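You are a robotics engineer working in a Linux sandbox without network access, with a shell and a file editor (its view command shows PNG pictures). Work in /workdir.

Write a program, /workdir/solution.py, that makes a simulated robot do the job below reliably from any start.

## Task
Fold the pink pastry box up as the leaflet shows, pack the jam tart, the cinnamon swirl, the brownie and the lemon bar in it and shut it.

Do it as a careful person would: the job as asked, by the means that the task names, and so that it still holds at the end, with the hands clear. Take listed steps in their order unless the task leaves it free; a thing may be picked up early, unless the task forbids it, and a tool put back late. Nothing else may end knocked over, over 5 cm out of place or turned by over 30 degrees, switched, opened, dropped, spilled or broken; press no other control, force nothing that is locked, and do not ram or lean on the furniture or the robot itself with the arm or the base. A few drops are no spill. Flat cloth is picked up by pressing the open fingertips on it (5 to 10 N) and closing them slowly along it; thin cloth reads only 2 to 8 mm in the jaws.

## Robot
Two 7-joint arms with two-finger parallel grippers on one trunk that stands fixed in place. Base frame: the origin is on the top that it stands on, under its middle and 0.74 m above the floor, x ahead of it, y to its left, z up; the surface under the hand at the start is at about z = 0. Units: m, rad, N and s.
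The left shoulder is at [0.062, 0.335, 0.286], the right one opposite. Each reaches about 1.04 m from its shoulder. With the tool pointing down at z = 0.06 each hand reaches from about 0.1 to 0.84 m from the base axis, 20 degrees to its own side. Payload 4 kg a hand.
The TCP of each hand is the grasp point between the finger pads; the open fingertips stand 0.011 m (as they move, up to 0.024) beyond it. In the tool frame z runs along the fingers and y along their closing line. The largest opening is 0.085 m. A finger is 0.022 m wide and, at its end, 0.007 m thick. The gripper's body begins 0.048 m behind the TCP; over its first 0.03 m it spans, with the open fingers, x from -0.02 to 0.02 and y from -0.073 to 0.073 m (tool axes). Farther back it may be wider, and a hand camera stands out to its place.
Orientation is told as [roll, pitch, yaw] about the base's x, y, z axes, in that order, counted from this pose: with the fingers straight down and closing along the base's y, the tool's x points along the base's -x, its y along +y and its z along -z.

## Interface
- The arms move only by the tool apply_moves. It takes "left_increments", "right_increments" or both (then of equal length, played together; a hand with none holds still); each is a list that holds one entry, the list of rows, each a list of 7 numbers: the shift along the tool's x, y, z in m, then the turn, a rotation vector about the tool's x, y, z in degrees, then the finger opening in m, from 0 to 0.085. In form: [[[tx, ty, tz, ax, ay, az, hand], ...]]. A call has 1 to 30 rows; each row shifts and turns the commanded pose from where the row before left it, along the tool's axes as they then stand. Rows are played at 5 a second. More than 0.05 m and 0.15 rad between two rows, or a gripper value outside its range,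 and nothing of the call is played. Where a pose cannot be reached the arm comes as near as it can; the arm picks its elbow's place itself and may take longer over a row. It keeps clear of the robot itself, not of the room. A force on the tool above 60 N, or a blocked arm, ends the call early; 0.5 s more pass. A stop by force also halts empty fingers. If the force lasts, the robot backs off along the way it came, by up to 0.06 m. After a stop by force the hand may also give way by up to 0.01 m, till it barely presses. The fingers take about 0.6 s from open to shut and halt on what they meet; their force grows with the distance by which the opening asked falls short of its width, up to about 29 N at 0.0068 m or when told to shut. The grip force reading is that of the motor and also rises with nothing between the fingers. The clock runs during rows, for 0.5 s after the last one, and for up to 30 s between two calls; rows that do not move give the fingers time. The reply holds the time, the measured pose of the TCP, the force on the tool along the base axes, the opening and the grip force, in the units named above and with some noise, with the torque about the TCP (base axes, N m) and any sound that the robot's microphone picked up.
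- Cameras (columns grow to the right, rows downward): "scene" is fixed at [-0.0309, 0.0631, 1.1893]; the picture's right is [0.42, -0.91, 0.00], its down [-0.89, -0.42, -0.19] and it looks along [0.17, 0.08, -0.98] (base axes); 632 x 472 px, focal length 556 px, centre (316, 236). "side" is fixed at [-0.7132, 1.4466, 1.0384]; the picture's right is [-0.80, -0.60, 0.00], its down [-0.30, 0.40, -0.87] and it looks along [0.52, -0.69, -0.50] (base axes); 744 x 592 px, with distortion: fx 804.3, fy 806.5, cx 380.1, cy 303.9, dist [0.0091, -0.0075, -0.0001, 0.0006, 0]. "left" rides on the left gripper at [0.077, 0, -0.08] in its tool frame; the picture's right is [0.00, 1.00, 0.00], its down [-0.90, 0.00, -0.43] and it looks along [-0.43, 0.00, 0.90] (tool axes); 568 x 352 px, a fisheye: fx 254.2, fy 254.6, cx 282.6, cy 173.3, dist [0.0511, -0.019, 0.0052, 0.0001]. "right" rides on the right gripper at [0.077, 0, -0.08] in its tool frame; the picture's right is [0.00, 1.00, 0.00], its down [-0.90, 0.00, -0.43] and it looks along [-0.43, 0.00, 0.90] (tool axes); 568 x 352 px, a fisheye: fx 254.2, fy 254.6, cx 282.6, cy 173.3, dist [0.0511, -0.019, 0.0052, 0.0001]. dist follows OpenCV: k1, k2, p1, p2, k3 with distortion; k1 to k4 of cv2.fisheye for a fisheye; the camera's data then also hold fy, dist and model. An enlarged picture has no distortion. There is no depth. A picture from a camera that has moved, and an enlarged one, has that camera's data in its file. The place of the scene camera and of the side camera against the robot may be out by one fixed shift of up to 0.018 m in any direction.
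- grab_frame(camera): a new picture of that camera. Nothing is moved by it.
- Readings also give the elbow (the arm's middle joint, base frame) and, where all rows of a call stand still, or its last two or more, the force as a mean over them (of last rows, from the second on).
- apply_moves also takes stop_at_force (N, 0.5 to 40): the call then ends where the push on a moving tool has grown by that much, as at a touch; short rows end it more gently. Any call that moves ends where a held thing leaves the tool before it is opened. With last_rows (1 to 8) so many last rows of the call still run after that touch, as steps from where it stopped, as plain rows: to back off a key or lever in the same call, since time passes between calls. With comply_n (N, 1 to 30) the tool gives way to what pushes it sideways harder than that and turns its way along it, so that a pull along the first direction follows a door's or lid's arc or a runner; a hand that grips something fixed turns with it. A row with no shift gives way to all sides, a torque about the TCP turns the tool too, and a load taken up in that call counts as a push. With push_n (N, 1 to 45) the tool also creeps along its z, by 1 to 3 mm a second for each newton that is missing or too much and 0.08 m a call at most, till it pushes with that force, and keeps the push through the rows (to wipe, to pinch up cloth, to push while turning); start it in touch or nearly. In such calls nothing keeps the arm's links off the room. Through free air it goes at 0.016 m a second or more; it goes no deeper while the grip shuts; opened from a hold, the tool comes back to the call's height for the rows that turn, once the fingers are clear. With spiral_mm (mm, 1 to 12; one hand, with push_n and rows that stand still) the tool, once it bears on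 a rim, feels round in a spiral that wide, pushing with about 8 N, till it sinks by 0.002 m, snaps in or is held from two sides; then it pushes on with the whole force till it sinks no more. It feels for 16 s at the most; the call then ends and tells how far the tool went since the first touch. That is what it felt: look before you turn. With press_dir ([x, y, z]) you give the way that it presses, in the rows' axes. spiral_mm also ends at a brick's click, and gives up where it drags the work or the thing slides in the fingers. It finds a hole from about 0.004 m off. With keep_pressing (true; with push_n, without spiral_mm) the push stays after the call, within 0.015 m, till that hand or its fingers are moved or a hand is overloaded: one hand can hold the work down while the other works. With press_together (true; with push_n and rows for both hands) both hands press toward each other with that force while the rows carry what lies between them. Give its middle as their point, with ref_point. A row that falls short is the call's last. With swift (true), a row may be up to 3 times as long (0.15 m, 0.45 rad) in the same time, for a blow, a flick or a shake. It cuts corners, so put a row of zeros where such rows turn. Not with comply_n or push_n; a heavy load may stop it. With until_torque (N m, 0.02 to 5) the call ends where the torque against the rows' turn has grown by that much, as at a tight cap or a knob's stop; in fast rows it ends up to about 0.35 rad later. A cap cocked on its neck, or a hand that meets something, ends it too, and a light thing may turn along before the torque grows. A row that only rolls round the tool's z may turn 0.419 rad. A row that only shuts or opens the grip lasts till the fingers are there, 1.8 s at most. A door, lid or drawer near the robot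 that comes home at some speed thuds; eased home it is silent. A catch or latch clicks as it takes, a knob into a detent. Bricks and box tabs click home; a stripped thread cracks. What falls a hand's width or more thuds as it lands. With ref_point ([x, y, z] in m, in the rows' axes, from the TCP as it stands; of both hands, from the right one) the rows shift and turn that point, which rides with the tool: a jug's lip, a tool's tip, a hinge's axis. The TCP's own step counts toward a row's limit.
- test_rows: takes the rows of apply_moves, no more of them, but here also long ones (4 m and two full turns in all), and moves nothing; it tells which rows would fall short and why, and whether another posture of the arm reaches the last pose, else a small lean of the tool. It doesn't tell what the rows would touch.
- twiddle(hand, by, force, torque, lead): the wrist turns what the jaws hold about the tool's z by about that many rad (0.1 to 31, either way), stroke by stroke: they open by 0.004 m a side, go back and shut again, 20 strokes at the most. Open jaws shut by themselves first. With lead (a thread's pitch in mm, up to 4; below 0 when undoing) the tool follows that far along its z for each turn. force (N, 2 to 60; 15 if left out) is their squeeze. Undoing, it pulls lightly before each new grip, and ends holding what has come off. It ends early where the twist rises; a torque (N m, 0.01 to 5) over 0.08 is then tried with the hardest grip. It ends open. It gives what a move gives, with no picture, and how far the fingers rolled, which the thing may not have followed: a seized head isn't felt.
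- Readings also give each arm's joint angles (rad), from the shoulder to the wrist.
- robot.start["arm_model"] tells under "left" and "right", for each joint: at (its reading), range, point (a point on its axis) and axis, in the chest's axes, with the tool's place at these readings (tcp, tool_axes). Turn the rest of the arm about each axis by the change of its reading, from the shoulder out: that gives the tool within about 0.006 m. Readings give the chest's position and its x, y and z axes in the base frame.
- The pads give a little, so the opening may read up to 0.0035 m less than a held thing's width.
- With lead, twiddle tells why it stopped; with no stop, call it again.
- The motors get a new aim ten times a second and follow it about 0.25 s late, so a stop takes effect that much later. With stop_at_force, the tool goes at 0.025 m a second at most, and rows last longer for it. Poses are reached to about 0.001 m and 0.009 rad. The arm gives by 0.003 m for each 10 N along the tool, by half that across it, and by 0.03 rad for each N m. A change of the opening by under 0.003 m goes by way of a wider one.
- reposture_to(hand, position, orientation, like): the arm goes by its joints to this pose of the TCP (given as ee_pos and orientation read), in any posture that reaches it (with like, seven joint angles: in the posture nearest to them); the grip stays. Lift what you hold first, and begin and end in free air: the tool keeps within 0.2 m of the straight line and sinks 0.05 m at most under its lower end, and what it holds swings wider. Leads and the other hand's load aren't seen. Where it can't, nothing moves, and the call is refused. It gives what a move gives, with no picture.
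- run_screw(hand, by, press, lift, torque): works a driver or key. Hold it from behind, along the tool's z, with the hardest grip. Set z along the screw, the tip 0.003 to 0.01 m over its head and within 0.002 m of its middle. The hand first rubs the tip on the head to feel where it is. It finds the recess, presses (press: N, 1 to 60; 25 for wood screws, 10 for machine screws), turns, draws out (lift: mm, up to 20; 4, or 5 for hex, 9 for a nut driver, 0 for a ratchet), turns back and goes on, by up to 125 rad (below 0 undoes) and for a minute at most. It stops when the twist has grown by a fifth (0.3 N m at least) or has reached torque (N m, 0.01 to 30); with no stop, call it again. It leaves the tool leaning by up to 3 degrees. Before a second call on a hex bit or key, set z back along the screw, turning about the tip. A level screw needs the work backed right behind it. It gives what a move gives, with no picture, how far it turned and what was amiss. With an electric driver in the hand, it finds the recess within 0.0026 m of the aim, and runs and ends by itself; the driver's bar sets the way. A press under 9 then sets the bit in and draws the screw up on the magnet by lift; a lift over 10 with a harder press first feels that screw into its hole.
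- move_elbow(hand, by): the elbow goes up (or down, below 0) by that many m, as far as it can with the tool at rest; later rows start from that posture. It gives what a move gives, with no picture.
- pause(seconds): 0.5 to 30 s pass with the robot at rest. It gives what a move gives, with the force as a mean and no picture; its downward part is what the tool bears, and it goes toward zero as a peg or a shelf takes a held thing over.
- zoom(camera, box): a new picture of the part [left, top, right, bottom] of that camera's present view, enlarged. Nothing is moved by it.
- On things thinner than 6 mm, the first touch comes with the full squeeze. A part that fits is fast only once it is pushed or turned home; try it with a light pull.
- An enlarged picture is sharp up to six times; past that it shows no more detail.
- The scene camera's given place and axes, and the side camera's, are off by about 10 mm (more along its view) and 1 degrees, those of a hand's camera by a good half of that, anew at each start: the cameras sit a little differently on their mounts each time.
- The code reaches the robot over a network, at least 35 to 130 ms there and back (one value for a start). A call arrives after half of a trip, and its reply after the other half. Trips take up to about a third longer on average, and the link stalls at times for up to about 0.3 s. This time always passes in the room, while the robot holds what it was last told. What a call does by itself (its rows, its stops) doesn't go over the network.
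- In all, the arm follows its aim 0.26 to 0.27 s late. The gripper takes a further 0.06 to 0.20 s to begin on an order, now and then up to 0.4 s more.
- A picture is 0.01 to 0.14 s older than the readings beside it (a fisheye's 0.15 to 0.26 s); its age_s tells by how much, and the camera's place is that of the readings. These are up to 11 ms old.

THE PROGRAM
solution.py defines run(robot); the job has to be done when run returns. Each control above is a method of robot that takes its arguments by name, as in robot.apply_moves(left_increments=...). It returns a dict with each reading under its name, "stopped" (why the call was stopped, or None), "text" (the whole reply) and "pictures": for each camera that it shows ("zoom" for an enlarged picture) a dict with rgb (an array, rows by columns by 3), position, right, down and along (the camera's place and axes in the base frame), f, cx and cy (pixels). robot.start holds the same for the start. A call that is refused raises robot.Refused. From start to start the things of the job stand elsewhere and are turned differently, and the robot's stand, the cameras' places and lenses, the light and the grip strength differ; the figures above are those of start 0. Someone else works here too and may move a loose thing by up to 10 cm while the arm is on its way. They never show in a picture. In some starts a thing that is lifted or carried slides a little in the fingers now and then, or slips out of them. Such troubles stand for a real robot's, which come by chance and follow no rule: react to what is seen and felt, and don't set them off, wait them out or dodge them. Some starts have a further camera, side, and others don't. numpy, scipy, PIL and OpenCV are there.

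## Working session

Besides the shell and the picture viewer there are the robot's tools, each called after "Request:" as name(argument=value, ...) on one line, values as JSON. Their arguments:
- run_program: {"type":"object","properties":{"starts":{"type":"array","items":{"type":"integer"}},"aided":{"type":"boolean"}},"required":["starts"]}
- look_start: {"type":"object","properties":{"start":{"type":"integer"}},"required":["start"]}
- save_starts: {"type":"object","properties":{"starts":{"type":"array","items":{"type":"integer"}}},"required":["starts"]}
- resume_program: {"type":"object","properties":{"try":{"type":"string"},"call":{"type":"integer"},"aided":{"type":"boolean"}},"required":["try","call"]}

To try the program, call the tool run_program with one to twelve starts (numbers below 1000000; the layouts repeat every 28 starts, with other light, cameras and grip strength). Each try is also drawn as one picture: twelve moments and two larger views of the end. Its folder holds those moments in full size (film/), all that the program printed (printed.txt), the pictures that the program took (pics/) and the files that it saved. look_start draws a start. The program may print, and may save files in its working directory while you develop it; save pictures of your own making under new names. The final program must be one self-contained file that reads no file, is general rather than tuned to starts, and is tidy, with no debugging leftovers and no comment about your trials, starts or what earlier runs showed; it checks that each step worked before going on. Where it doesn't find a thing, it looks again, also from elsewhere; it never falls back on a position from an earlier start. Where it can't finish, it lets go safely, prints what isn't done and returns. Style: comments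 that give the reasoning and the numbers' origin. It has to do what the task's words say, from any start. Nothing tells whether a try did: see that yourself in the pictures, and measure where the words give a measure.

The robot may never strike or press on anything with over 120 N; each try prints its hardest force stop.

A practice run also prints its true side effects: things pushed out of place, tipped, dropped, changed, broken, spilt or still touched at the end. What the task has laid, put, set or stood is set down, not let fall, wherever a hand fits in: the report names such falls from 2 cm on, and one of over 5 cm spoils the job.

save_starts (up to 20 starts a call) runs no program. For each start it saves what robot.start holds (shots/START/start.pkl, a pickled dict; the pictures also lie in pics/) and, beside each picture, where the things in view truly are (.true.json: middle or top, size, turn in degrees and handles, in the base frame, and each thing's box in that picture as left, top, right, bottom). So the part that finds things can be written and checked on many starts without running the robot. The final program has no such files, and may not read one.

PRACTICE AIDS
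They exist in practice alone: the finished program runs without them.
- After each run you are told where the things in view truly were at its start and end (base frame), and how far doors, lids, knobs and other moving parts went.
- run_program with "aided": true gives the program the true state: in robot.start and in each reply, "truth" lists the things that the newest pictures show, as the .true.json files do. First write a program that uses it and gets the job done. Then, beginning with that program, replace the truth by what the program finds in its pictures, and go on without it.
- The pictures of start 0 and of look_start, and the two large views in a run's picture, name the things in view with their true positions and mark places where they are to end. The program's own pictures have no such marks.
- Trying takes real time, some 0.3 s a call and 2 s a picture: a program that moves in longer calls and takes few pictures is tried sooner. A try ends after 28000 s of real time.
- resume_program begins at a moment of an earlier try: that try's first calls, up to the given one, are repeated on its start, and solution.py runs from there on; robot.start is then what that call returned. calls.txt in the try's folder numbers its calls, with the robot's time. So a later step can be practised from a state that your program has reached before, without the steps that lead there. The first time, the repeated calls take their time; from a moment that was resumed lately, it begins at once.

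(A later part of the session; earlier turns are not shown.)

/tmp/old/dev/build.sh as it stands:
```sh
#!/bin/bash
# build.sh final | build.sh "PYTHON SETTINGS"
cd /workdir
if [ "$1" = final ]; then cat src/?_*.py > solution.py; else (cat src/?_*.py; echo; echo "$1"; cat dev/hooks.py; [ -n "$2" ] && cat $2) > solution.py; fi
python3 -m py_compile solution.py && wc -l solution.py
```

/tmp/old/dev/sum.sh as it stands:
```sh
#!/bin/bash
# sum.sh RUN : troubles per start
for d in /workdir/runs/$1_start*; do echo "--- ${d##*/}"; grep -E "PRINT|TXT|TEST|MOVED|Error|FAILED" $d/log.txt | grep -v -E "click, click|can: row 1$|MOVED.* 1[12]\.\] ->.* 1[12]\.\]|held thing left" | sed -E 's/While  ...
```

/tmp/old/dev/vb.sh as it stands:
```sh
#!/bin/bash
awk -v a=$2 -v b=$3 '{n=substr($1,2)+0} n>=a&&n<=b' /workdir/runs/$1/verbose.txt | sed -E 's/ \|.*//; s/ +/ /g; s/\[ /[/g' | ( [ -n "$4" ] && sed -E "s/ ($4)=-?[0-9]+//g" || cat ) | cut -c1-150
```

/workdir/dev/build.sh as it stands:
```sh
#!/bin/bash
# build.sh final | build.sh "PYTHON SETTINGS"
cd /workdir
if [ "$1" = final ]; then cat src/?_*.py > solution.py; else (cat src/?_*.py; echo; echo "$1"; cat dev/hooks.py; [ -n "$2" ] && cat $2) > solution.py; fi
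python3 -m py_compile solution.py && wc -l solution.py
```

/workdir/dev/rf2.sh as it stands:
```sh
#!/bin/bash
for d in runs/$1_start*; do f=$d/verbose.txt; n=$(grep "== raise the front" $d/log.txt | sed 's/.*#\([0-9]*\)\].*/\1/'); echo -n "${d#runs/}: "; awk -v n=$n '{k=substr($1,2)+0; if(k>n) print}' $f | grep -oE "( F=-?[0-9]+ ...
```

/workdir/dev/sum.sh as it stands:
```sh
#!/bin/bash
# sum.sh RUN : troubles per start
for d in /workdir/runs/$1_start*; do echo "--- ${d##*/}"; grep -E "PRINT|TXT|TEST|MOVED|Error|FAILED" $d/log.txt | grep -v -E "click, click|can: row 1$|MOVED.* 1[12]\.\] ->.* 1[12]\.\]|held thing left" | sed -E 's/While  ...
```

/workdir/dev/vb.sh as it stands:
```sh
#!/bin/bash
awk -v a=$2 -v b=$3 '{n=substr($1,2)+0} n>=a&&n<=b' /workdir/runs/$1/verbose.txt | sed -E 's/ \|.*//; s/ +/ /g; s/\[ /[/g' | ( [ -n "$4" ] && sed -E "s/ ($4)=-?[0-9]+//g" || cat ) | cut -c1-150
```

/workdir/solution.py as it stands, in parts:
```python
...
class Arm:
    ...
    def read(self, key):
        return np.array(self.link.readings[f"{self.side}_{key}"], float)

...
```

Request:
run_program(starts=[307,330,313,317,328], aided=true)

```text
start 307: the program ran to its end; ended at 418 s after 179 calls; force stops 0; side effects: none; picture: runs/076_start307/film.png
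truly, at the start (base frame, m): pink pastry box middle [0.17, 0.166, 0.001], turned -131.0 degrees; jam tart middle [0.098, -0.208, 0.017], turned 82.0 degrees; pink pastry box inside top [0.171, 0.165, 0.002], turned -131.0 degrees; cinnamon swirl middle [0.106, -0.125, 0.017], turned 122.0 degrees; brownie middle [0.006, -0.193, 0.017], turned 90.0 degrees; lemon bar middle [0.015, -0.111, 0.017], turned 2.0 degrees; pink pastry box lid flap middle [0.375, -0.012, 0.001], turned to 0.0 degrees (shut 90.0, open 0.0); pink pastry box lid middle [0.31, 0.045, 0.001], turned to 0.0 degrees (shut 90.0, open 0.0); pink pastry box right lid wing middle [0.248, -0.032, 0.001], turned to 0.0 degrees (shut 90.0, open 0.0); pink pastry box left lid wing middle [0.377, 0.117, 0.001], turned to 0.0 degrees (shut 90.0, open 0.0); pink pastry box back wall middle [0.241, 0.104, 0.001], turned to -0.0 degrees (shut 90.0, open 0.0); pink pastry box right back ear middle [0.17, 0.023, 0.001], turned to 0.0 degrees (shut 90.0, open 0.0); pink pastry box left back ear middle [0.311, 0.186, 0.001], turned to 0.0 degrees (shut 90.0, open 0.0); pink pastry box right side middle [0.099, 0.084, 0.001], turned to -0.0 degrees (shut 90.0, open 0.0); pink pastry box left side middle [0.241, 0.247, 0.001], turned to -0.0 degrees (shut 90.0, open 0.0); serving slate middle [0.057, -0.16, 0.004], turned 82.0 degrees
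truly, at the end (base frame, m): pink pastry box middle [0.343, -0.042, 0.001], turned -146.0 degrees; jam tart middle [0.098, -0.208, 0.017], turned 82.0 degrees; pink pastry box inside top [0.343, -0.043, 0.002], turned -146.0 degrees; cinnamon swirl middle [0.106, -0.125, 0.017], turned 122.0 degrees; brownie middle [0.006, -0.193, 0.017], turned 90.0 degrees; lemon bar middle [0.015, -0.111, 0.017], turned 2.0 degrees; pink pastry box inner wall middle [0.292, 0.034, 0.073], turned to 4.9 degrees (shut 90.0, open 0.0); pink pastry box wall top middle [0.286, 0.041, 0.046], turned to 52.9 degrees (shut 90.0, open 0.0); pink pastry box right back ear middle [0.325, -0.166, 0.028], turned to -0.5 degrees (shut 90.0, open 0.0); pink pastry box left back ear middle [0.465, -0.072, 0.028], turned to -0.3 degrees (shut 90.0, open 0.0); pink pastry box right side middle [0.273, -0.088, 0.028], turned to 85.0 degrees (shut 90.0, open 0.0); pink pastry box left side middle [0.412, 0.005, 0.028], turned to 83.5 degrees (shut 90.0, open 0.0); pink pastry box back wall middle [0.395, -0.12, 0.001], turned to 0.1 degrees (shut 90.0, open 0.0); pink pastry box right front ear middle [0.26, -0.017, 0.03], turned to 85.9 degrees (shut 90.0, open 0.0); pink pastry box front wall middle [0.296, 0.028, 0.022], turned to 51.2 degrees (shut 90.0, open 0.0); pink pastry box left front ear middle [0.35, 0.045, 0.031], turned to 83.7 degrees (shut 90.0, open 0.0)
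truly, parts that move: pink pastry box lid flap turns from 90 (shut) to 0 (open) degrees: 0 at the start, 0 to 0 on the way, 0 at the end; pink pastry box lid turns from 90 (shut) to 0 (open) degrees: 0 at the start, -0.3 to 0 on the way, -0.3 at the end; pink pastry box right lid wing turns from 90 (shut) to 0 (open) degrees: 0 at the start, 0 to 0.1 on the way, 0.1 at the end; pink pastry box left lid wing turns from 90 (shut) to 0 (open) degrees: 0 at the start, 0 to 0.1 on the way, 0.1 at the end; pink pastry box back wall turns from 90 (shut) to 0 (open) degrees: -0 at the start, -0.1 to 0.6 on the way, 0.1 at the end; pink pastry box right back ear turns from 90 (shut) to 0 (open) degrees: 0 at the start, -13.3 to 0.2 on the way, -0.5 at the end; pink pastry box left back ear turns from 90 (shut) to 0 (open) degrees: 0 at the start, -12.1 to 0.2 on the way, -0.3 at the end; pink pastry box right side turns from 90 (shut) to 0 (open) degrees: -0 at the start, -0 to 144.3 on the way, 85 at the end

start 330: the program ran to its end; ended at 448 s after 184 calls; force stops 0; side effects: none; picture: runs/076_start330/film.png
truly, at the start (base frame, m): pink pastry box middle [0.167, 0.165, 0.001], turned -108.0 degrees; jam tart middle [0.301, -0.153, 0.017], turned 142.0 degrees; pink pastry box inside top [0.169, 0.165, 0.002], turned -108.0 degrees; cinnamon swirl middle [0.232, -0.105, 0.017], turned -178.0 degrees; brownie middle [0.243, -0.227, 0.017], turned 150.0 degrees; lemon bar middle [0.176, -0.178, 0.017], turned 62.0 degrees; pink pastry box lid flap middle [0.426, 0.084, 0.001], turned to 0.0 degrees (shut 90.0, open 0.0); pink pastry box lid middle [0.344, 0.11, 0.001], turned to 0.0 degrees (shut 90.0, open 0.0); pink pastry box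 right lid wing middle [0.317, 0.015, 0.001], turned to 0.0 degrees (shut 90.0, open 0.0); pink pastry box left lid wing middle [0.376, 0.202, 0.001], turned to 0.0 degrees (shut 90.0, open 0.0); pink pastry box back wall middle [0.257, 0.137, 0.001], turned to -0.0 degrees (shut 90.0, open 0.0); pink pastry box right back ear middle [0.224, 0.034, 0.001], turned to 0.0 degrees (shut 90.0, open 0.0); pink pastry box left back ear middle [0.289, 0.24, 0.001], turned to 0.0 degrees (shut 90.0, open 0.0); serving slate middle [0.239, -0.166, 0.004], turned 142.0 degrees; pink pastry box right side middle [0.135, 0.062, 0.001], turned to -0.0 degrees (shut 90.0, open 0.0); pink pastry box left side middle [0.2, 0.268, 0.001], turned to -0.0 degrees (shut 90.0, open 0.0)
truly, at the end (base frame, m): pink pastry box middle [0.347, 0.072, 0.001], turned 51.0 degrees; jam tart middle [0.301, -0.153, 0.017], turned 142.0 degrees; pink pastry box inside top [0.346, 0.073, 0.002], turned 51.0 degrees; cinnamon swirl middle [0.232, -0.105, 0.017], turned -178.0 degrees; brownie middle [0.243, -0.227, 0.017], turned 150.0 degrees; lemon bar middle [0.176, -0.178, 0.017], turned 62.0 degrees; pink pastry box inner wall middle [0.418, 0.015, 0.073], turned to 1.2 degrees (shut 90.0, open 0.0); pink pastry box right back ear middle [0.329, 0.199, 0.027], turned to -6.7 degrees (shut 90.0, open 0.0); pink pastry box right side middle [0.4, 0.138, 0.028], turned to 84.0 degrees (shut 90.0, open 0.0); pink pastry box left back ear middle [0.222, 0.065, 0.028], turned to -0.5 degrees (shut 90.0, open 0.0); pink pastry box left side middle [0.295, 0.007, 0.028], turned to 84.5 degrees (shut 90.0, open 0.0); pink pastry box wall top middle [0.425, 0.009, 0.046], turned to 55.3 degrees (shut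 90.0, open 0.0); pink pastry box back wall middle [0.274, 0.131, 0.001], turned to 0.1 degrees (shut 90.0, open 0.0); pink pastry box left front ear middle [0.365, -0.013, 0.03], turned to 84.7 degrees (shut 90.0, open 0.0); pink pastry box right front ear middle [0.435, 0.072, 0.031], turned to 83.2 degrees (shut 90.0, open 0.0); pink pastry box front wall middle [0.413, 0.02, 0.022], turned to 51.4 degrees (shut 90.0, open 0.0)
truly, parts that move: pink pastry box lid flap turns from 90 (shut) to 0 (open) degrees: 0 at the start, 0 to 0 on the way, 0 at the end; pink pastry box lid turns from 90 (shut) to 0 (open) degrees: 0 at the start, -0.2 to 0 on the way, -0.2 at the end; pink pastry box right lid wing turns from 90 (shut) to 0 (open) degrees: 0 at the start, 0 to 0.2 on the way, 0.2 at the end; pink pastry box left lid wing turns from 90 (shut) to 0 (open) degrees: 0 at the start, 0 to 0.1 on the way, 0.1 at the end; pink pastry box back wall turns from 90 (shut) to 0 (open) degrees: -0 at the start, -0.1 to 0.6 on the way, 0.1 at the end; pink pastry box right back ear turns from 90 (shut) to 0 (open) degrees: 0 at the start, -19.3 to 0.4 on the way, -6.7 at the end; pink pastry box left back ear turns from 90 (shut) to 0 (open) degrees: 0 at the start, -14.4 to 0.3 on the way, -0.5 at the end; pink pastry box right side turns from 90 (shut) to 0 (open) degrees: -0 at the start, -0 to 146.2 on the way, 84 at the end

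start 313: the program ran to its end; ended at 457 s after 191 calls; force stops 0; side effects: none; picture: runs/076_start313/film.png
truly, at the start (base frame, m): pink pastry box middle [0.15, 0.088, 0.001], turned -96.0 degrees; jam tart middle [0.218, -0.304, 0.017], turned -82.0 degrees; pink pastry box inside top [0.152, 0.088, 0.002], turned -96.0 degrees; cinnamon swirl middle [0.233, -0.387, 0.017], turned -42.0 degrees; brownie middle [0.311, -0.294, 0.017], turned -74.0 degrees; lemon bar middle [0.324, -0.376, 0.017], turned -162.0 degrees; pink pastry box right lid wing middle [0.327, -0.03, 0.001], turned to 0.0 degrees (shut 90.0, open 0.0); pink pastry box lid flap middle [0.42, 0.059, 0.001], turned to 0.0 degrees (shut 90.0, open 0.0); pink pastry box lid middle [0.334, 0.068, 0.001], turned to 0.0 degrees (shut 90.0, open 0.0); pink pastry box right back ear middle [0.232, -0.029, 0.001], turned to 0.0 degrees (shut 90.0, open 0.0); pink pastry box back wall middle [0.244, 0.078, 0.001], turned to -0.0 degrees (shut 90.0, open 0.0); pink pastry box left lid wing middle [0.348, 0.165, 0.001], turned to 0.0 degrees (shut 90.0, open 0.0); serving slate middle [0.271, -0.34, 0.004], turned -82.0 degrees; pink pastry box right side middle [0.139, -0.02, 0.001], turned to -0.0 degrees (shut 90.0, open 0.0); pink pastry box left back ear middle [0.255, 0.185, 0.001], turned to 0.0 degrees (shut 90.0, open 0.0)
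truly, at the end (base frame, m): pink pastry box middle [0.412, -0.005, 0.001], turned -154.0 degrees; jam tart middle [0.218, -0.304, 0.017], turned -82.0 degrees; pink pastry box inside top [0.413, -0.006, 0.002], turned -154.0 degrees; cinnamon swirl middle [0.233, -0.387, 0.017], turned -42.0 degrees; brownie middle [0.311, -0.294, 0.017], turned -74.0 degrees; lemon bar middle [0.324, -0.376, 0.017], turned -162.0 degrees; pink pastry box inner wall middle [0.372, 0.075, 0.073], turned to 1.1 degrees (shut 90.0, open 0.0); pink pastry box right back ear middle [0.379, -0.126, 0.028], turned to -0.6 degrees (shut 90.0, open 0.0); pink pastry box wall top middle [0.367, 0.084, 0.045], turned to 57.8 degrees (shut 90.0, open 0.0); pink pastry box left back ear middle [0.529, -0.052, 0.028], turned to -0.5 degrees (shut 90.0, open 0.0); pink pastry box right side middle [0.338, -0.042, 0.028], turned to 85.5 degrees (shut 90.0, open 0.0); pink pastry box left side middle [0.487, 0.032, 0.028], turned to 84.3 degrees (shut 90.0, open 0.0); pink pastry box back wall middle [0.454, -0.09, 0.001], turned to 0.1 degrees (shut 90.0, open 0.0); pink pastry box right front ear middle [0.334, 0.03, 0.03], turned to 86.0 degrees (shut 90.0, open 0.0); pink pastry box front wall middle [0.374, 0.07, 0.022], turned to 51.2 degrees (shut 90.0, open 0.0); pink pastry box left front ear middle [0.431, 0.08, 0.031], turned to 84.0 degrees (shut 90.0, open 0.0)
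truly, parts that move: pink pastry box right lid wing turns from 90 (shut) to 0 (open) degrees: 0 at the start, 0 to 0.1 on the way, 0.1 at the end; pink pastry box lid flap turns from 90 (shut) to 0 (open) degrees: 0 at the start, 0 to 0 on the way, 0 at the end; pink pastry box lid turns from 90 (shut) to 0 (open) degrees: 0 at the start, -0.2 to 0.3 on the way, -0.2 at the end; pink pastry box right back ear turns from 90 (shut) to 0 (open) degrees: 0 at the start, -14.9 to 0.2 on the way, -0.6 at the end; pink pastry box back wall turns from 90 (shut) to 0 (open) degrees: -0 at the start, -0.5 to 0.6 on the way, 0.1 at the end; pink pastry box left lid wing turns from 90 (shut) to 0 (open) degrees: 0 at the start, 0 to 0.2 on the way, 0.2 at the end; pink pastry box right side turns from 90 (shut) to 0 (open) degrees: -0 at the start, -0 to 145.1 on the way, 85.5 at the end; pink pastry box left back ear turns from 90 (shut) to 0 (open) degrees: 0 at the start, -13.8 to 0.2 on the way, -0.5 at the end

start 317: the program ran to its end; ended at 575 s after 243 calls; force stops 0; side effects: none; picture: runs/076_start317/film.png
truly, at the start (base frame, m): pink pastry box middle [0.163, 0.117, 0.001], turned -107.0 degrees; jam tart middle [0.219, -0.152, 0.017], turned 82.0 degrees; pink pastry box inside top [0.164, 0.117, 0.002], turned -107.0 degrees; cinnamon swirl middle [0.227, -0.068, 0.019], turned 122.0 degrees; brownie middle [0.127, -0.137, 0.018], turned 90.0 degrees; lemon bar middle [0.136, -0.055, 0.019], turned 2.0 degrees; pink pastry box left lid wing middle [0.372, 0.156, 0.001], turned to 0.0 degrees (shut 90.0, open 0.0); pink pastry box lid flap middle [0.422, 0.038, 0.001], turned to -0.0 degrees (shut 90.0, open 0.0); pink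 pastry box lid middle [0.34, 0.063, 0.001], turned to 0.0 degrees (shut 90.0, open 0.0); pink pastry box left back ear middle [0.284, 0.193, 0.001], turned to 0.0 degrees (shut 90.0, open 0.0); pink pastry box back wall middle [0.253, 0.09, 0.001], turned to 0.0 degrees (shut 90.0, open 0.0); pink pastry box right lid wing middle [0.314, -0.032, 0.001], turned to -0.0 degrees (shut 90.0, open 0.0); pink pastry box right back ear middle [0.221, -0.013, 0.001], turned to 0.0 degrees (shut 90.0, open 0.0); pink pastry box left side middle [0.195, 0.221, 0.001], turned to -0.0 degrees (shut 90.0, open 0.0); serving slate middle [0.178, -0.104, 0.005], turned 82.0 degrees; pink pastry box right side middle [0.131, 0.014, 0.001], turned to -0.1 degrees (shut 90.0, open 0.0)
truly, at the end (base frame, m): pink pastry box middle [0.207, 0.116, 0.001], turned -103.0 degrees; jam tart middle [0.215, -0.174, 0.017], turned 82.0 degrees; pink pastry box inside top [0.208, 0.115, 0.002], turned -103.0 degrees; cinnamon swirl middle [0.222, -0.091, 0.017], turned 122.0 degrees; brownie middle [0.122, -0.159, 0.017], turned 90.0 degrees; lemon bar middle [0.132, -0.077, 0.017], turned 2.0 degrees; pink pastry box inner wall middle [0.118, 0.136, 0.073], turned to 1.2 degrees (shut 90.0, open 0.0); pink pastry box left back ear middle [0.317, 0.176, 0.028], turned to -0.5 degrees (shut 90.0, open 0.0); pink pastry box left side middle [0.226, 0.197, 0.028], turned to 84.1 degrees (shut 90.0, open 0.0); pink pastry box right back ear middle [0.278, 0.011, 0.028], turned to -5.6 degrees (shut 90.0, open 0.0); pink pastry box right side middle [0.188, 0.035, 0.028], turned to 85.9 degrees (shut 90.0, open 0.0); pink pastry box back wall middle [0.298, 0.094, 0.001], turned to 0.2 degrees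 (shut 90.0, open 0.0); pink pastry box wall top middle [0.109, 0.138, 0.045], turned to 57.1 degrees (shut 90.0, open 0.0); pink pastry box right front ear middle [0.13, 0.078, 0.03], turned to 86.0 degrees (shut 90.0, open 0.0); pink pastry box left front ear middle [0.153, 0.184, 0.031], turned to 84.3 degrees (shut 90.0, open 0.0); pink pastry box front wall middle [0.125, 0.135, 0.022], turned to 51.1 degrees (shut 90.0, open 0.0)
truly, parts that move: pink pastry box left lid wing turns from 90 (shut) to 0 (open) degrees: 0 at the start, 0 to 0.3 on the way, 0.2 at the end; pink pastry box lid flap turns from 90 (shut) to 0 (open) degrees: -0 at the start, -0 to -0 on the way, 0 at the end; pink pastry box lid turns from 90 (shut) to 0 (open) degrees: 0 at the start, -0.3 to 0.1 on the way, -0.3 at the end; pink pastry box left back ear turns from 90 (shut) to 0 (open) degrees: 0 at the start, -12.1 to 0.3 on the way, -0.5 at the end; pink pastry box back wall turns from 90 (shut) to 0 (open) degrees: 0 at the start, -0.1 to 0.7 on the way, 0.2 at the end; pink pastry box right lid wing turns from 90 (shut) to 0 (open) degrees: -0 at the start, -0 to 0.1 on the way, 0.1 at the end; pink pastry box right back ear turns from 90 (shut) to 0 (open) degrees: 0 at the start, -17.8 to 0.3 on the way, -5.6 at the end; pink pastry box left side turns from 90 (shut) to 0 (open) degrees: -0 at the start, -0 to 143.7 on the way, 84.1 at the end

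start 328: the program ran to its end; ended at 395 s after 169 calls; force stops 0; side effects: none; picture: runs/076_start328/film.png
truly, at the start (base frame, m): pink pastry box middle [0.266, 0.205, 0.001], turned -134.0 degrees; jam tart middle [0.248, -0.104, 0.017], turned 140.0 degrees; pink pastry box inside top [0.267, 0.204, 0.002], turned -134.0 degrees; cinnamon swirl middle [0.181, -0.054, 0.017], turned -180.0 degrees; brownie middle [0.187, -0.175, 0.017], turned 148.0 degrees; lemon bar middle [0.122, -0.124, 0.017], turned 60.0 degrees; pink pastry box left back ear middle [0.409, 0.218, 0.001], turned to 0.0 degrees (shut 90.0, open 0.0); pink pastry box left lid wing middle [0.47, 0.145, 0.001], turned to 0.0 degrees (shut 90.0, open 0.0); pink pastry box back wall middle [0.334, 0.14, 0.001], turned to -0.0 degrees (shut 90.0, open 0.0); pink pastry box left side middle [0.341, 0.283, 0.001], turned to -0.0 degrees (shut 90.0, open 0.0); pink pastry box lid middle [0.4, 0.077, 0.001], turned to 0.0 degrees (shut 90.0, open 0.0); pink pastry box lid flap middle [0.462, 0.017, 0.001], turned to 0.0 degrees (shut 90.0, open 0.0); pink pastry box left front ear middle [0.273, 0.348, 0.001], turned to -0.0 degrees (shut 90.0, open 0.0); pink pastry box right back ear middle [0.259, 0.062, 0.001], turned to 0.0 degrees (shut 90.0, open 0.0); pink pastry box right lid wing middle [0.334, 0.004, 0.001], turned to 0.0 degrees (shut 90.0, open 0.0); pink pastry box front wall middle [0.198, 0.27, 0.001], turned to -0.0 degrees (shut 90.0, open 0.0)
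truly, at the end (base frame, m): pink pastry box middle [0.389, 0.006, 0.001], turned -143.0 degrees; jam tart middle [0.248, -0.104, 0.017], turned 140.0 degrees; pink pastry box inside top [0.39, 0.005, 0.002], turned -143.0 degrees; cinnamon swirl middle [0.181, -0.054, 0.017], turned -180.0 degrees; brownie middle [0.187, -0.175, 0.017], turned 148.0 degrees; lemon bar middle [0.122, -0.124, 0.017], turned 60.0 degrees; pink pastry box inner wall middle [0.336, 0.077, 0.072], turned to 4.5 degrees (shut 90.0, open 0.0); pink pastry box wall top middle [0.329, 0.087, 0.045], turned to 59.2 degrees (shut 90.0, open 0.0); pink pastry box right back ear middle [0.376, -0.12, 0.028], turned to -7.2 degrees (shut 90.0, open 0.0); pink pastry box left back ear middle [0.513, -0.018, 0.028], turned to -0.9 degrees (shut 90.0, open 0.0); pink pastry box right side middle [0.323, -0.043, 0.028], turned to 86.7 degrees (shut 90.0, open 0.0); pink pastry box back wall middle [0.446, -0.069, 0.001], turned to 0.0 degrees (shut 90.0, open 0.0); pink pastry box left side middle [0.456, 0.056, 0.028], turned to 84.7 degrees (shut 90.0, open 0.0); pink pastry box right front ear middle [0.308, 0.027, 0.029], turned to 88.7 degrees (shut 90.0, open 0.0); pink pastry box front wall middle [0.339, 0.074, 0.022], turned to 50.6 degrees (shut 90.0, open 0.0); pink pastry box left front ear middle [0.393, 0.092, 0.03], turned to 86.3 degrees (shut 90.0, open 0.0)
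truly, parts that move: pink pastry box left back ear turns from 90 (shut) to 0 (open) degrees: 0 at the start, -12.1 to 0.1 on the way, -0.9 at the end; pink pastry box left lid wing turns from 90 (shut) to 0 (open) degrees: 0 at the start, 0 to 0.1 on the way, 0.1 at the end; pink pastry box back wall turns from 90 (shut) to 0 (open) degrees: -0 at the start, -0 to 0.4 on the way, 0 at the end; pink pastry box left side turns from 90 (shut) to 0 (open) degrees: -0 at the start, -0 to 143.7 on the way, 84.7 at the end; pink pastry box lid turns from 90 (shut) to 0 (open) degrees: 0 at the start, -0.2 to 0 on the way, -0.1 at the end; pink pastry box lid flap turns from 90 (shut) to 0 (open) degrees: 0 at the start, 0 to 0 on the way, 0 at the end; pink pastry box left front ear turns from 90 (shut) to 0 (open) degrees: -0 at the start, -12.1 to 146.5 on the way, 86.3 at the end; pink pastry box right back ear turns from 90 (shut) to 0 (open) degrees: 0 at the start, -19.5 to 0.1 on the way, -7.2 at the end
```

```bash
cd /workdir; dev/sum.sh 076; dev/rf2.sh 076; cat /tmp/mockall.txt | cut -c1-120; n=$(grep "== raise the front" runs/076_start330/log.txt | sed 's/.*#\([0-9]*\)\].*/\1/'); dev/vb.sh 076_start330 $((n+16)) $((n+30)) | cut -c1-130
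```

```text
--- 076_start307
[414 #177] PRINT Not done raise the front wall; lock the
--- 076_start313
[453 #189] PRINT Not done raise the front wall; lock the
--- 076_start317
[54 #22]    MOVED jam tart [ 219. -152.   17.] -> [ 217. -160.   17.] 82.0 1
[54 #22]    MOVED cinnamon swirl [227. -68.  19.] -> [225. -77.  19.] 122.0 1
[54 #22]    MOVED brownie [ 127. -137.   18.] -> [ 125. -145.   18.] 90.0 1
[54 #22]    MOVED lemon bar [136. -55.  19.] -> [134. -63.  18.] 2.0 1
[54 #22]    MOVED serving slate [ 178. -104.    5.] -> [ 176. -112.    5.] 82.0 1
[74 #36] PRINT free the blank: the slate still lies on the blank.
[571 #241] PRINT Not done raise the front wall; lock the
--- 076_start328
[391 #167] PRINT Not done raise the front wall; lock the
--- 076_start330
[267 #112]    TXT right hand out of reach, approached as far as the arm can: row 20 (row 20: the arm would meet the robot's body; short by 0.004 m and
[267 #112] PRINT fold in the front ears: the right arm fell short.
[445 #182] PRINT Not done raise the front wall; lock the
076_start307: F=4T=4I=3 F=3T=12I=11 T=8 F=2T=23I=12 F=55T=96I=15 F=55T=96I=15 F=70T=56I=5 T=53I=5 T=53I=5 F=51T=53I=5 
076_start313: F=3T=4I=4 F=3T=11I=11 F=3T=33I=14 T=10 F=3T=25I=8 F=47T=104I=10 F=47T=104I=10 F=70T=61 T=58 T=58 F=51T=58 
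076_start317: F=3T=4I=4 F=4T=12I=11 F=4T=32I=15 T=10 F=3T=26I=10 F=49T=103I=10 F=49T=103I=10 F=68T=60 T=57 F=51T=57 
076_start328: F=3T=3I=3 F=2T=12I=12 F=4T=30I=17 T=8 F=4T=23I=12 F=43T=103I=14 F=44T=103I=14 F=68T=60I=4 T=59I=4 T=59I=4 F=51T=59I=4 
076_start330: F=3T=4I=4 F=3T=12I=12 F=5T=30I=15 T=8 T=8 F=3T=24I=9 F=56T=99I=12 F=55T=99I=12 F=70T=58 T=55 T=55 F=51T=55 

0 OK {'moves': 9} 54s [] 
1 carry[30>37 +0 z153 0s] carry[38>2 +17 z153 1s]OK {'moves': 9} 85s [] 
2 carry[1>37 +72 z153 0s] carry[3>36 +43 z153 0s] carry[6>6 +0 z153 0s] carry[2>1 +-0 z153 0s]OK {'moves': 10} 103s [] 
3 carry[34>37 +0 z153 0s]OK {'moves': 6} 34s [] 
4 OK {'moves': 6} 39s ['right side: card-slate 11'] 
5 carry[0>47 +48 z153 0s] carry[2>36 +24 z153 0s] carry[1>35 +24 z153 0s] carry[19>38 +4 z153 0s]OK {'moves': 8} 53s [] 
6 shove carry[10>38 +8 z153 0s] carry[16>42 +9 z153 0s] carry[22>43 +3 z153 0s]OK {'moves': 7} 50s [] 
7 OK {'moves': 5} 41s [] 
8 OK {'moves': 6} 46s [] 
9 shove OK {'moves': 9} 101s ['left front ear: card-clutter 0', 'left front ear: card-slate 5', 'left side: card-slate 1
10 rescue OK {'moves': 11} 64s [] 
11 OK {'moves': 8} 47s [] 
12 OK {'moves': 3} 46s [] 
13 OK {'moves': 8} 89s [] 
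14 OK {'moves': 5} 44s [] 
15 shove carry[27>36 +1 z153 0s]OK {'moves': 9} 89s [] 
16 OK {'moves': 10} 112s [] 
17 carry[2>39 +73 z153 0s] carry[1>35 +8 z153 0s] carry[1>39 +24 z153 0s] carry[1>43 +34 z153 0s]OK {'moves': 11} 60s []
18 OK {'moves': 8} 83s [] 
19 carry[22>42 +3 z153 0s]OK {'moves': 7} 33s [] 
20 OK {'moves': 6} 61s [] 
21 OK {'moves': 8} 93s [] 
22 OK {'moves': 6} 54s [] 
23 OK {'moves': 8} 101s [] 
24 carry[1>1 +0 z153 0s] carry[2>3 +3 z153 1s] carry[3>40 +75 z153 0s] carry[2>46 +73 z153 0s]OK {'moves': 9} 145s [] 
25 OK {'moves': 9} 95s [] 
26 carry[1>37 +10 z153 0s] carry[2>39 +16 z153 0s] carry[2>55 +69 z153 0s] carry[13>38 +5 z153 0s]OK {'moves': 10} 57s [
27 rescue OK {'moves': 8} 83s [] 
#165 383 perform r [1.7 -189.4 -0.1] F [-1. -4.7 0.7] g 0.0/31 
#166 385 lift_edge r [1.5 -188. 14.6] F [0.3 -4.9 1.1] g 0.0/31 Rs=87 Ls=78 Rfe=83 Lfe=84 F=3 T=4 I=4 Rbe=-7 
#167 388 lift_edge r [1.2 -183.6 28.1] F [0.9 -6. 1.2] g 0.0/30 Rs=87 Ls=78 Rfe=83 Lfe=84 F=3 T=12 I=12 Rbe=-7 
#168 391 lift_edge r [1. -169.2 48.8] F [0.3 -2.9 1.2] g 0.0/30 Rs=87 Ls=78 Rfe=83 Lfe=84 F=5 T=30 I=15 Rbe=-7 
#169 393 move r [2.4 -194.4 44.6] F [0.9 -0.7 1.1] g 0.0/33 Rs=87 Ls=78 Rfe=83 Lfe=84 T=8 Rbe=-7 
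#170 394 move r [2.2 -195.8 1.8] F [0.5 0.2 0.1] g 0.0/33 
#171 396 begin r [2.6 -188.8 2.9] F [-0.2 -3. 0.1] g 0.0/31 Rs=87 Ls=78 Rfe=83 Lfe=84 T=8 Rbe=-7 
#172 401 perform r [2.5 -179.1 31.3] F [-0.1 -3.2 0.4] g 0.0/30 Rs=87 Ls=78 Rfe=83 Lfe=84 F=3 T=24 I=9 Rbe=-7 
#173 408 move r [1.6 -66.9 57.4] F [-0.5 1.6 9.1] g 0.0/31 F=56 T=99 I=12 Rbe=-7 
#174 416 fold r [1.5 -67.7 57. ] F [-0.3 -0.8 9.4] g 0.0/31 F=55 T=99 I=12 Rbe=-7 
#175 426 move r [1.4 -97.1 34.1] F [0.6 -1.2 -1.2] g 0.0/31 Rs=84 Ls=85 Rfe=87 Lfe=87 F=70 T=58 Rbe=-7 
#176 427 move r [1.9 -78.3 37. ] F [0.5 -4.3 -0.9] g 0.0/30 Rs=84 Ls=84 Rfe=97 Lfe=98 T=55 Rbe=-7 
#177 436 fold r [1.9 -78. 37.1] F [0.4 -3.4 0.2] g 0.0/31 Rs=84 Ls=84 Rfe=97 Lfe=98 T=55 Rbe=-7 
#178 437 move r [1.3 -143.1 37.8] F [0.9 0.7 -0.3] g 0.0/33 Rs=84 Ls=84 Rfe=83 Lfe=85 F=51 T=55 Rbe=-7 
#179 439 rise r [1.5 -144. 133.6] F [-0.6 -0.2 0.3] g 0.0/33 
```

```bash
cd /workdir && grep -E "^#(9[0-9]|10[0-9]|11[0-9]) " runs/076_start330/verbose.txt | grep " r " | sed 's/F \[.*|/|/' ; echo; grep -E "^#(12[3-9]|13[0-9]|14[0-4]) " runs/075_start307/verbose.txt | grep " l " | sed 's/F \[.*|/|/'; sed -n 1,73p src/e_plan.py
```

```text
#92 215 rise r [-42.8  -1.  119.7] | [258 140 143] q [ 69  33  -6  95  19  48 105]
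#93 219 travel r [  9.9 -76.6 155.3] | [329  77 179] q [64 31 12 89 -7 60 50]
#95 224 travel r [-118.  -593.3  436.1] | [ 302 -455  460] q [ 41 -12  53  84  10 103  30]
#96 228 park r [-117.9 -593.2  436.4] | [ 302 -455  460] q [-26  -5   1  83   0 102  44]
#98 233 travel r [-113.7 -104.2  126.1] | [208  25 150] q [ -61  -34 -112  116  -33   45  -24]
#99 235 fold r [-113.4 -103.9  126.4] | [209  25 150] q [ -89  -21 -155  117    1   37  -58]
#108 244 sink r [-114.5 -103.    71.6] | [208  26  95] q [ -88  -28 -154  121   -4   27  -54]
#109 247 sink r [-115.3 -103.     8.3] | [207  26  32] q [ -92  -37 -158  124   -9   15  -52]
#110 253 move r [-50.6 -40.5   9.9] | [269  98  33] q [-116  -45 -163   98  -34   46  131]
#111 262 fold r [-50.4 -40.6   9.7] | [269  98  33] q [-116  -45 -163   99  -34   46  131]
#112 267 move r [-107.1  -96.9   12.4] | [214  33  36] q [ -73  -45 -129  123  -57   28   -1]
#113 269 rise r [-106.3  -97.1  126. ] | [215  33 149] q [ -60  -36 -110  116  -37   46  -17]
#116 277 travel r [-120.8 -592.6  437. ] | [ 300 -455  461] q [-62  -5 -30  82  -3 102 -55]
#117 279 park r [-120.7 -592.5  437.1] | [ 301 -455  461] q [-32  -5  -4  83   0 102 -59]

#123 284 rise l [ 78.2   0.6 127.8] | [266 -97 151] q [ 75  32  17  95 -11  55  11]
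#125 288 travel l [-181.7 -491.1  432.3] | [303 458 456] q [ 54 -16  58  85  14 103 -18]
#126 289 park l [-182.  -490.9  432.4] | [304 458 456] q [ 45 -13  56  85  11 102 -13]
#127 293 park l [-181.6 -490.9  432.4] | [303 457 456] q [-27  -5   1  84   0 101   3]
#129 300 travel l [ 113.3 -104.7  124.4] | [186 -18 148] q [ -57  -41 -107  112  -33   56  -62]
#130 302 fold l [ 113.2 -104.2  124.9] | [187 -18 148] q [ -83  -25 -151  112    1   47  -95]
#139 311 sink l [ 113.8 -100.6   71.3] | [188 -21  95] q [ -82  -32 -149  116   -5   38  -92]
#140 314 sink l [ 114.9 -101.1   10.7] | [187 -22  34] q [ -85  -39 -154  118   -9   28  -89]
#141 320 move l [ 49.4 -38.3  11.4] | [280 -46  35] q [-124  -39 -169  113  -38   31  107]
#142 329 fold l [ 49.2 -38.4  11.4] | [280 -46  35] q [-124  -39 -169  114  -38   30  107]
#143 333 move l [ 77.6 -94.6  12.7] | [224  -9  36] q [ -74  -45 -127  125  -58   29   -5]
#144 334 rise l [ 76.8 -93.6 127.1] | [225 -10 151] q [ -60  -37 -106  118  -38   47  -19]


# ---------------------------------------------------------------------------- planning

HOVER = 150.0   # TCP height from which a hand clears the box's walls and its camera sees the box
HIGH = 380.0    # TCP height from which a hand clears the leaflet
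CAMERA_SETBACK = 77.0

# An option is one way to do something, in the box frame: an arm and its poses; the runs of poses,
# each with a cost, that the other arm may keep step with; the fold angles that the card passes through;
# a cost of its own; and whatever its maker needs to recognise it.
Option = collections.namedtuple("Option", "arm poses holds angles cost tag")


def strain(slack, comfort):
    """A cost that is 0 with comfort to spare, grows as the slack is used up, then is infinite."""
    cost = np.where(slack < 0, np.inf, 200 * np.maximum(0, 1 - slack / comfort) ** 2)
    return cost.sum(-1)


def cheapest_ways(free, steps, start, weigh=lambda cells, _: np.ones(len(cells)), ring=False):
    """Dijkstra's search over the free cells of a grid, which are numbered in their order. steps
    has the cost of a step along each axis, and weigh a factor for it between given cells; with
    ring, the last axis joins up. Returns each cell's cost from start, and its predecessor."""
    number = np.where(free, free.cumsum().reshape(free.shape) - 1, -1)
    number = np.pad(number, [(0, 1)] * (free.ndim - 1) + [(0, 0 if ring else 1)], constant_values=-1)
    edges = []
    for move in itertools.product((-1, 0, 1), repeat=free.ndim):
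        if move > (0,) * free.ndim and np.count_nonzero(move) <= 2:
            beside = np.roll(number, move, range(free.ndim))
            ends = [cells[(number >= 0) & (beside >= 0)] for cells in (number, beside)]
            edges.append((*ends, weigh(*ends) * length(np.multiply(move, steps))))
    sources, targets, costs = (np.concatenate(column) for column in zip(*edges))
    graph = coo_matrix((costs, (sources, targets)), (free.sum(),) * 2).tocsr()
    return dijkstra(graph, directed=False, indices=start, return_predecessors=True)


def way_to(cell, before):
    way = [cell]
    while before[way[0]] >= 0:
        way.insert(0, before[way[0]])
    return way


def wall_grip(u, v, face):
    # At this height the pads hold the wall's upper 30 mm, and the tips stay above the pastries.
    return np.array([u, v, 47, face, 0, 30.0])


class Planner:
    """Finds routes for the hands, and places and routes for the box."""

    COMFORT = np.array([70, 35, 35])   # of reach, roll and gap, as in Arm.slack
    TRIP = 100                         # the cost of moving the box at all

    def __init__(self, room, box, arms):
        self.room, self.box, self.arms = room, box, arms
        self.failed = []

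    def other(self, arm):
        return self.arms[1 - self.arms.index(arm)]

    def ways_past_lid(self, start, goal):
        """Ways with one bend, the shortest first, on which no part of a pastry passes over the lid.
        If it fell on a wing or the flap, it would bend them and land on its side."""
        lid = border_points(self.box.place, self.box.angles)[SPARSE & (OWNER >= INDEX["lid"]), :2]
        bends = Map((170, -680), (541, 681), 30).xy.reshape(-1, 2)
        first, second = (length(bends - end[:2]) for end in (start, goal))
        for i in np.argsort(first + second)[:250]:
            bend = changed(start + (goal - start) * first[i] / (first[i] + second[i] + 1), [X, Y], bends[i])
            if length(np.linspace([start, goal], bend, 20)[..., None, :2] - lid).min() > 35:
                yield [start, bend, goal]
```

```bash
cd /workdir && dev/build.sh final && awk 'length>120' solution.py | wc -l; python3 -m pyflakes solution.py 2>&1 | head; python3 -c "import ast;ast.parse(open('solution.py').read())"; cp solution.py dev/solution_077.py; cp -r src dev/src_077
```

```text
2218 solution.py
0
python3.13: No module named pyflakes
```

Request:
run_program(starts=[336,337,338,339,340,341,342,343,344,345,346,347])

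```text
start 336: the program ran to its end; ended at 1333 s after 616 calls; force stops 0; side effects: none; picture: runs/077_start336/film.png
truly, at the start (base frame, m): pink pastry box middle [0.113, 0.145, 0.001], turned -83.0 degrees; jam tart middle [0.214, -0.149, 0.017], turned -94.0 degrees; pink pastry box inside top [0.114, 0.145, 0.002], turned -83.0 degrees; cinnamon swirl middle [0.212, -0.233, 0.017], turned -54.0 degrees; brownie middle [0.308, -0.158, 0.017], turned -86.0 degrees; lemon bar middle [0.303, -0.241, 0.017], turned -174.0 degrees; pink pastry box lid flap middle [0.382, 0.177, 0.001], turned to -0.0 degrees (shut 90.0, open 0.0); pink pastry box right lid wing middle [0.312, 0.07, 0.001], turned to 0.0 degrees (shut 90.0, open 0.0); pink pastry box lid middle [0.297, 0.167, 0.001], turned to -0.0 degrees (shut 90.0, open 0.0); serving slate middle [0.259, -0.195, 0.004], turned -94.0 degrees; pink pastry box right back ear middle [0.219, 0.049, 0.001], turned to 0.0 degrees (shut 90.0, open 0.0); pink pastry box left lid wing middle [0.288, 0.265, 0.001], turned to 0.0 degrees (shut 90.0, open 0.0)
truly, at the end (base frame, m): pink pastry box middle [0.186, 0.123, 0.001], turned -90.0 degrees; jam tart middle [0.218, 0.083, 0.011], turned 33.0 degrees; pink pastry box inside top [0.187, 0.123, 0.002], turned -90.0 degrees; cinnamon swirl middle [0.217, 0.141, 0.011], turned -148.0 degrees; brownie middle [0.172, 0.158, 0.011], turned 72.0 degrees; lemon bar middle [0.168, 0.094, 0.011], turned -114.0 degrees; pink pastry box wall top middle [0.121, 0.123, 0.055], turned to 89.8 degrees (shut 90.0, open 0.0); pink pastry box lid middle [0.191, 0.123, 0.054], turned to 92.9 degrees (shut 90.0, open 0.0); pink pastry box front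 wall middle [0.118, 0.123, 0.028], turned to 89.5 degrees (shut 90.0, open 0.0); pink pastry box lid flap middle [0.127, 0.123, 0.03], turned to 86.9 degrees (shut 90.0, open 0.0); pink pastry box inner wall middle [0.123, 0.123, 0.028], turned to 89.4 degrees (shut 90.0, open 0.0); pink pastry box right front ear middle [0.121, 0.071, 0.028], turned to 89.6 degrees (shut 90.0, open 0.0); pink pastry box left front ear middle [0.121, 0.175, 0.028], turned to 89.6 degrees (shut 90.0, open 0.0); pink pastry box left lid wing middle [0.188, 0.2, 0.034], turned to 90.2 degrees (shut 90.0, open 0.0); pink pastry box left back ear middle [0.251, 0.175, 0.028], turned to 89.5 degrees (shut 90.0, open 0.0); pink pastry box back wall middle [0.254, 0.122, 0.028], turned to 87.8 degrees (shut 90.0, open 0.0)
truly, parts that move: pink pastry box lid flap turns from 90 (shut) to 0 (open) degrees: -0 at the start, -1.2 to 114.1 on the way, 86.9 at the end; pink pastry box right lid wing turns from 90 (shut) to 0 (open) degrees: 0 at the start, 0 to 152.6 on the way, 89.3 at the end; pink pastry box lid turns from 90 (shut) to 0 (open) degrees: -0 at the start, -0.6 to 93.2 on the way, 92.9 at the end; pink pastry box right back ear turns from 90 (shut) to 0 (open) degrees: 0 at the start, -14.8 to 151.4 on the way, 89.5 at the end; pink pastry box left lid wing turns from 90 (shut) to 0 (open) degrees: 0 at the start, 0 to 153.5 on the way, 90.2 at the end; pink pastry box back wall turns from 90 (shut) to 0 (open) degrees: -0 at the start, -0.2 to 90.5 on the way, 87.8 at the end; pink pastry box right side turns from 90 (shut) to 0 (open) degrees: -0 at the start, -0 to 145.1 on the way, 90 at the end; pink pastry box left back ear turns from 90 (shut) to 0 (open) degrees: 0 at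 the start, -12.4 to 150 on the way, 89.5 at the end
While trying to fold in the front ears: the right arm would fall short.
The box is folded, packed and shut.

start 337: the program ran to its end; ended at 1336 s after 587 calls; force stops 0; side effects: none; picture: runs/077_start337/film.png
truly, at the start (base frame, m): pink pastry box middle [0.118, -0.16, 0.001], turned 34.0 degrees; jam tart middle [0.264, -0.563, 0.017], turned 172.0 degrees; pink pastry box inside top [0.117, -0.159, 0.002], turned 34.0 degrees; cinnamon swirl middle [0.18, -0.555, 0.017], turned -148.0 degrees; brownie middle [0.248, -0.656, 0.017], turned 180.0 degrees; lemon bar middle [0.166, -0.646, 0.017], turned 92.0 degrees; pastry box leaflet middle [0.506, 0.181, 0.133], turned -87.0 degrees; pink pastry box right side middle [0.208, -0.1, 0.001], turned to -0.0 degrees (shut 90.0, open 0.0); serving slate middle [0.216, -0.604, 0.004], turned 172.0 degrees; pink pastry box right front ear middle [0.26, -0.179, 0.001], turned to -0.0 degrees (shut 90.0, open 0.0); pink pastry box right back ear middle [0.156, -0.023, 0.001], turned to 0.0 degrees (shut 90.0, open 0.0); pink pastry box front wall middle [0.17, -0.239, 0.001], turned to -0.0 degrees (shut 90.0, open 0.0); pink pastry box wall top middle [0.186, -0.263, 0.001], turned to -0.0 degrees (shut 90.0, open 0.0); pink pastry box right lid wing middle [0.096, 0.051, 0.001], turned to 0.0 degrees (shut 90.0, open 0.0); pink pastry box inner wall middle [0.202, -0.287, 0.001], turned to -0.0 degrees (shut 90.0, open 0.0); pink pastry box back wall middle [0.066, -0.082, 0.001], turned to -0.0 degrees (shut 90.0, open 0.0)
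truly, at the end (base frame, m): pink pastry box middle [0.186, -0.128, 0.001], turned -92.0 degrees; jam tart middle [0.212, -0.162, 0.011], turned 98.0 degrees; pink pastry box inside top [0.187, -0.128, 0.002], turned -92.0 degrees; cinnamon swirl middle [0.219, -0.109, 0.011], turned 117.0 degrees; brownie middle [0.17, -0.096, 0.011], turned 71.0 degrees; lemon bar middle [0.167, -0.155, 0.011], turned -116.0 degrees; pink pastry box wall top middle [0.121, -0.127, 0.055], turned to 89.9 degrees (shut 90.0, open 0.0); pink pastry box left front ear middle [0.122, -0.075, 0.028], turned to 89.6 degrees (shut 90.0, open 0.0); pink pastry box lid middle [0.191, -0.128, 0.052], turned to 94.7 degrees (shut 90.0, open 0.0); pink pastry box left lid wing middle [0.191, -0.051, 0.031], turned to 91.6 degrees (shut 90.0, open 0.0); pink pastry box left side middle [0.188, -0.047, 0.028], turned to 89.8 degrees (shut 90.0, open 0.0); pink pastry box inner wall middle [0.124, -0.127, 0.028], turned to 89.4 degrees (shut 90.0, open 0.0); pink pastry box front wall middle [0.119, -0.127, 0.028], turned to 89.5 degrees (shut 90.0, open 0.0); pink pastry box lid flap middle [0.127, -0.127, 0.026], turned to 85.2 degrees (shut 90.0, open 0.0); pink pastry box left back ear middle [0.252, -0.078, 0.028], turned to 89.5 degrees (shut 90.0, open 0.0); pink pastry box right front ear middle [0.12, -0.178, 0.028], turned to 89.6 degrees (shut 90.0, open 0.0)
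truly, parts that move: pink pastry box right side turns from 90 (shut) to 0 (open) degrees: -0 at the start, -0 to 144 on the way, 89.8 at the end; pink pastry box right front ear turns from 90 (shut) to 0 (open) degrees: -0 at the start, -12.7 to 145.6 on the way, 89.6 at the end; pink pastry box right back ear turns from 90 (shut) to 0 (open) degrees: 0 at the start, -12.7 to 149.9 on the way, 89.5 at the end; pink pastry box front wall turns from 90 (shut) to 0 (open) degrees: -0 at the start, -0 to 90.9 on the way, 89.5 at the end; pink pastry box wall top turns from 90 (shut) to 0 (open) degrees: -0 at the start, -0.1 to 102.7 on the way, 89.9 at the end; pink pastry box right lid wing turns from 90 (shut) to 0 (open) degrees: 0 at the start, 0 to 155.3 on the way, 91.1 at the end; pink pastry box inner wall turns from 90 (shut) to 0 (open) degrees: -0 at the start, -0 to 106.8 on the way, 89.4 at the end; pink pastry box back wall turns from 90 (shut) to 0 (open) degrees: -0 at the start, -0.4 to 90.4 on the way, 87.9 at the end
The box is folded, packed and shut.

start 338: the program ran to its end; ended at 1353 s after 588 calls; force stops 0; side effects: none; picture: runs/077_start338/film.png
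truly, at the start (base frame, m): pink pastry box middle [0.302, -0.317, 0.001], turned -97.0 degrees; jam tart middle [0.162, -0.609, 0.017], turned -85.0 degrees; pink pastry box inside top [0.303, -0.317, 0.002], turned -97.0 degrees; cinnamon swirl middle [0.174, -0.692, 0.017], turned -45.0 degrees; brownie middle [0.256, -0.602, 0.017], turned -77.0 degrees; lemon bar middle [0.266, -0.684, 0.017], turned -165.0 degrees; pink pastry box left lid wing middle [0.5, -0.242, 0.001], turned to 0.0 degrees (shut 90.0, open 0.0); pink pastry box left back ear middle [0.407, -0.221, 0.001], turned to 0.0 degrees (shut 90.0, open 0.0); pastry box leaflet middle [0.472, 0.173, 0.133], turned -88.0 degrees; serving slate middle [0.214, -0.646, 0.004], turned -85.0 degrees; pink pastry box left side middle [0.314, -0.21, 0.001], turned to -0.0 degrees (shut 90.0, open 0.0); pink pastry box lid middle [0.485, -0.339, 0.001], turned to 0.0 degrees (shut 90.0, open 0.0); pink pastry box lid flap middle [0.571, -0.349, 0.001], turned to 0.0 degrees (shut 90.0, open 0.0); pink pastry box back wall middle [0.395, -0.328, 0.001], turned to -0.0 degrees (shut 90.0, open 0.0); pink pastry box left front ear middle [0.221, -0.199, 0.001], turned to -0.0 degrees (shut 90.0, open 0.0); pink pastry box right lid wing middle [0.477, -0.437, 0.001], turned to 0.0 degrees (shut 90.0, open 0.0)
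truly, at the end (base frame, m): pink pastry box middle [0.277, -0.134, 0.001], turned -125.0 degrees; jam tart middle [0.281, -0.18, 0.011], turned 149.0 degrees; pink pastry box inside top [0.278, -0.135, 0.002], turned -125.0 degrees; cinnamon swirl middle [0.316, -0.137, 0.011], turned -73.0 degrees; brownie middle [0.284, -0.098, 0.011], turned 38.0 degrees; lemon bar middle [0.249, -0.146, 0.011], turned 31.0 degrees; pink pastry box lid middle [0.281, -0.137, 0.054], turned to 93.1 degrees (shut 90.0, open 0.0); pink pastry box wall top middle [0.223, -0.097, 0.055], turned to 90.5 degrees (shut 90.0, open 0.0); pink pastry box back wall middle [0.333, -0.173, 0.028], turned to 87.8 degrees (shut 90.0, open 0.0); pink pastry box right lid wing middle [0.235, -0.199, 0.033], turned to 89.4 degrees (shut 90.0, open 0.0); pink pastry box right back ear middle [0.3, -0.214, 0.028], turned to 89.5 degrees (shut 90.0, open 0.0); pink pastry box left lid wing middle [0.323, -0.072, 0.033], turned to 90.5 degrees (shut 90.0, open 0.0); pink pastry box left back ear middle [0.36, -0.128, 0.028], turned to 89.5 degrees (shut 90.0, open 0.0); pink pastry box lid flap middle [0.228, -0.101, 0.03], turned to 86.8 degrees (shut 90.0, open 0.0); pink pastry box right side middle [0.231, -0.201, 0.028], turned to 89.8 degrees (shut 90.0, open 0.0); pink pastry box inner wall middle [0.225, -0.099, 0.028], turned to 88.8 degrees (shut 90.0, open 0.0)
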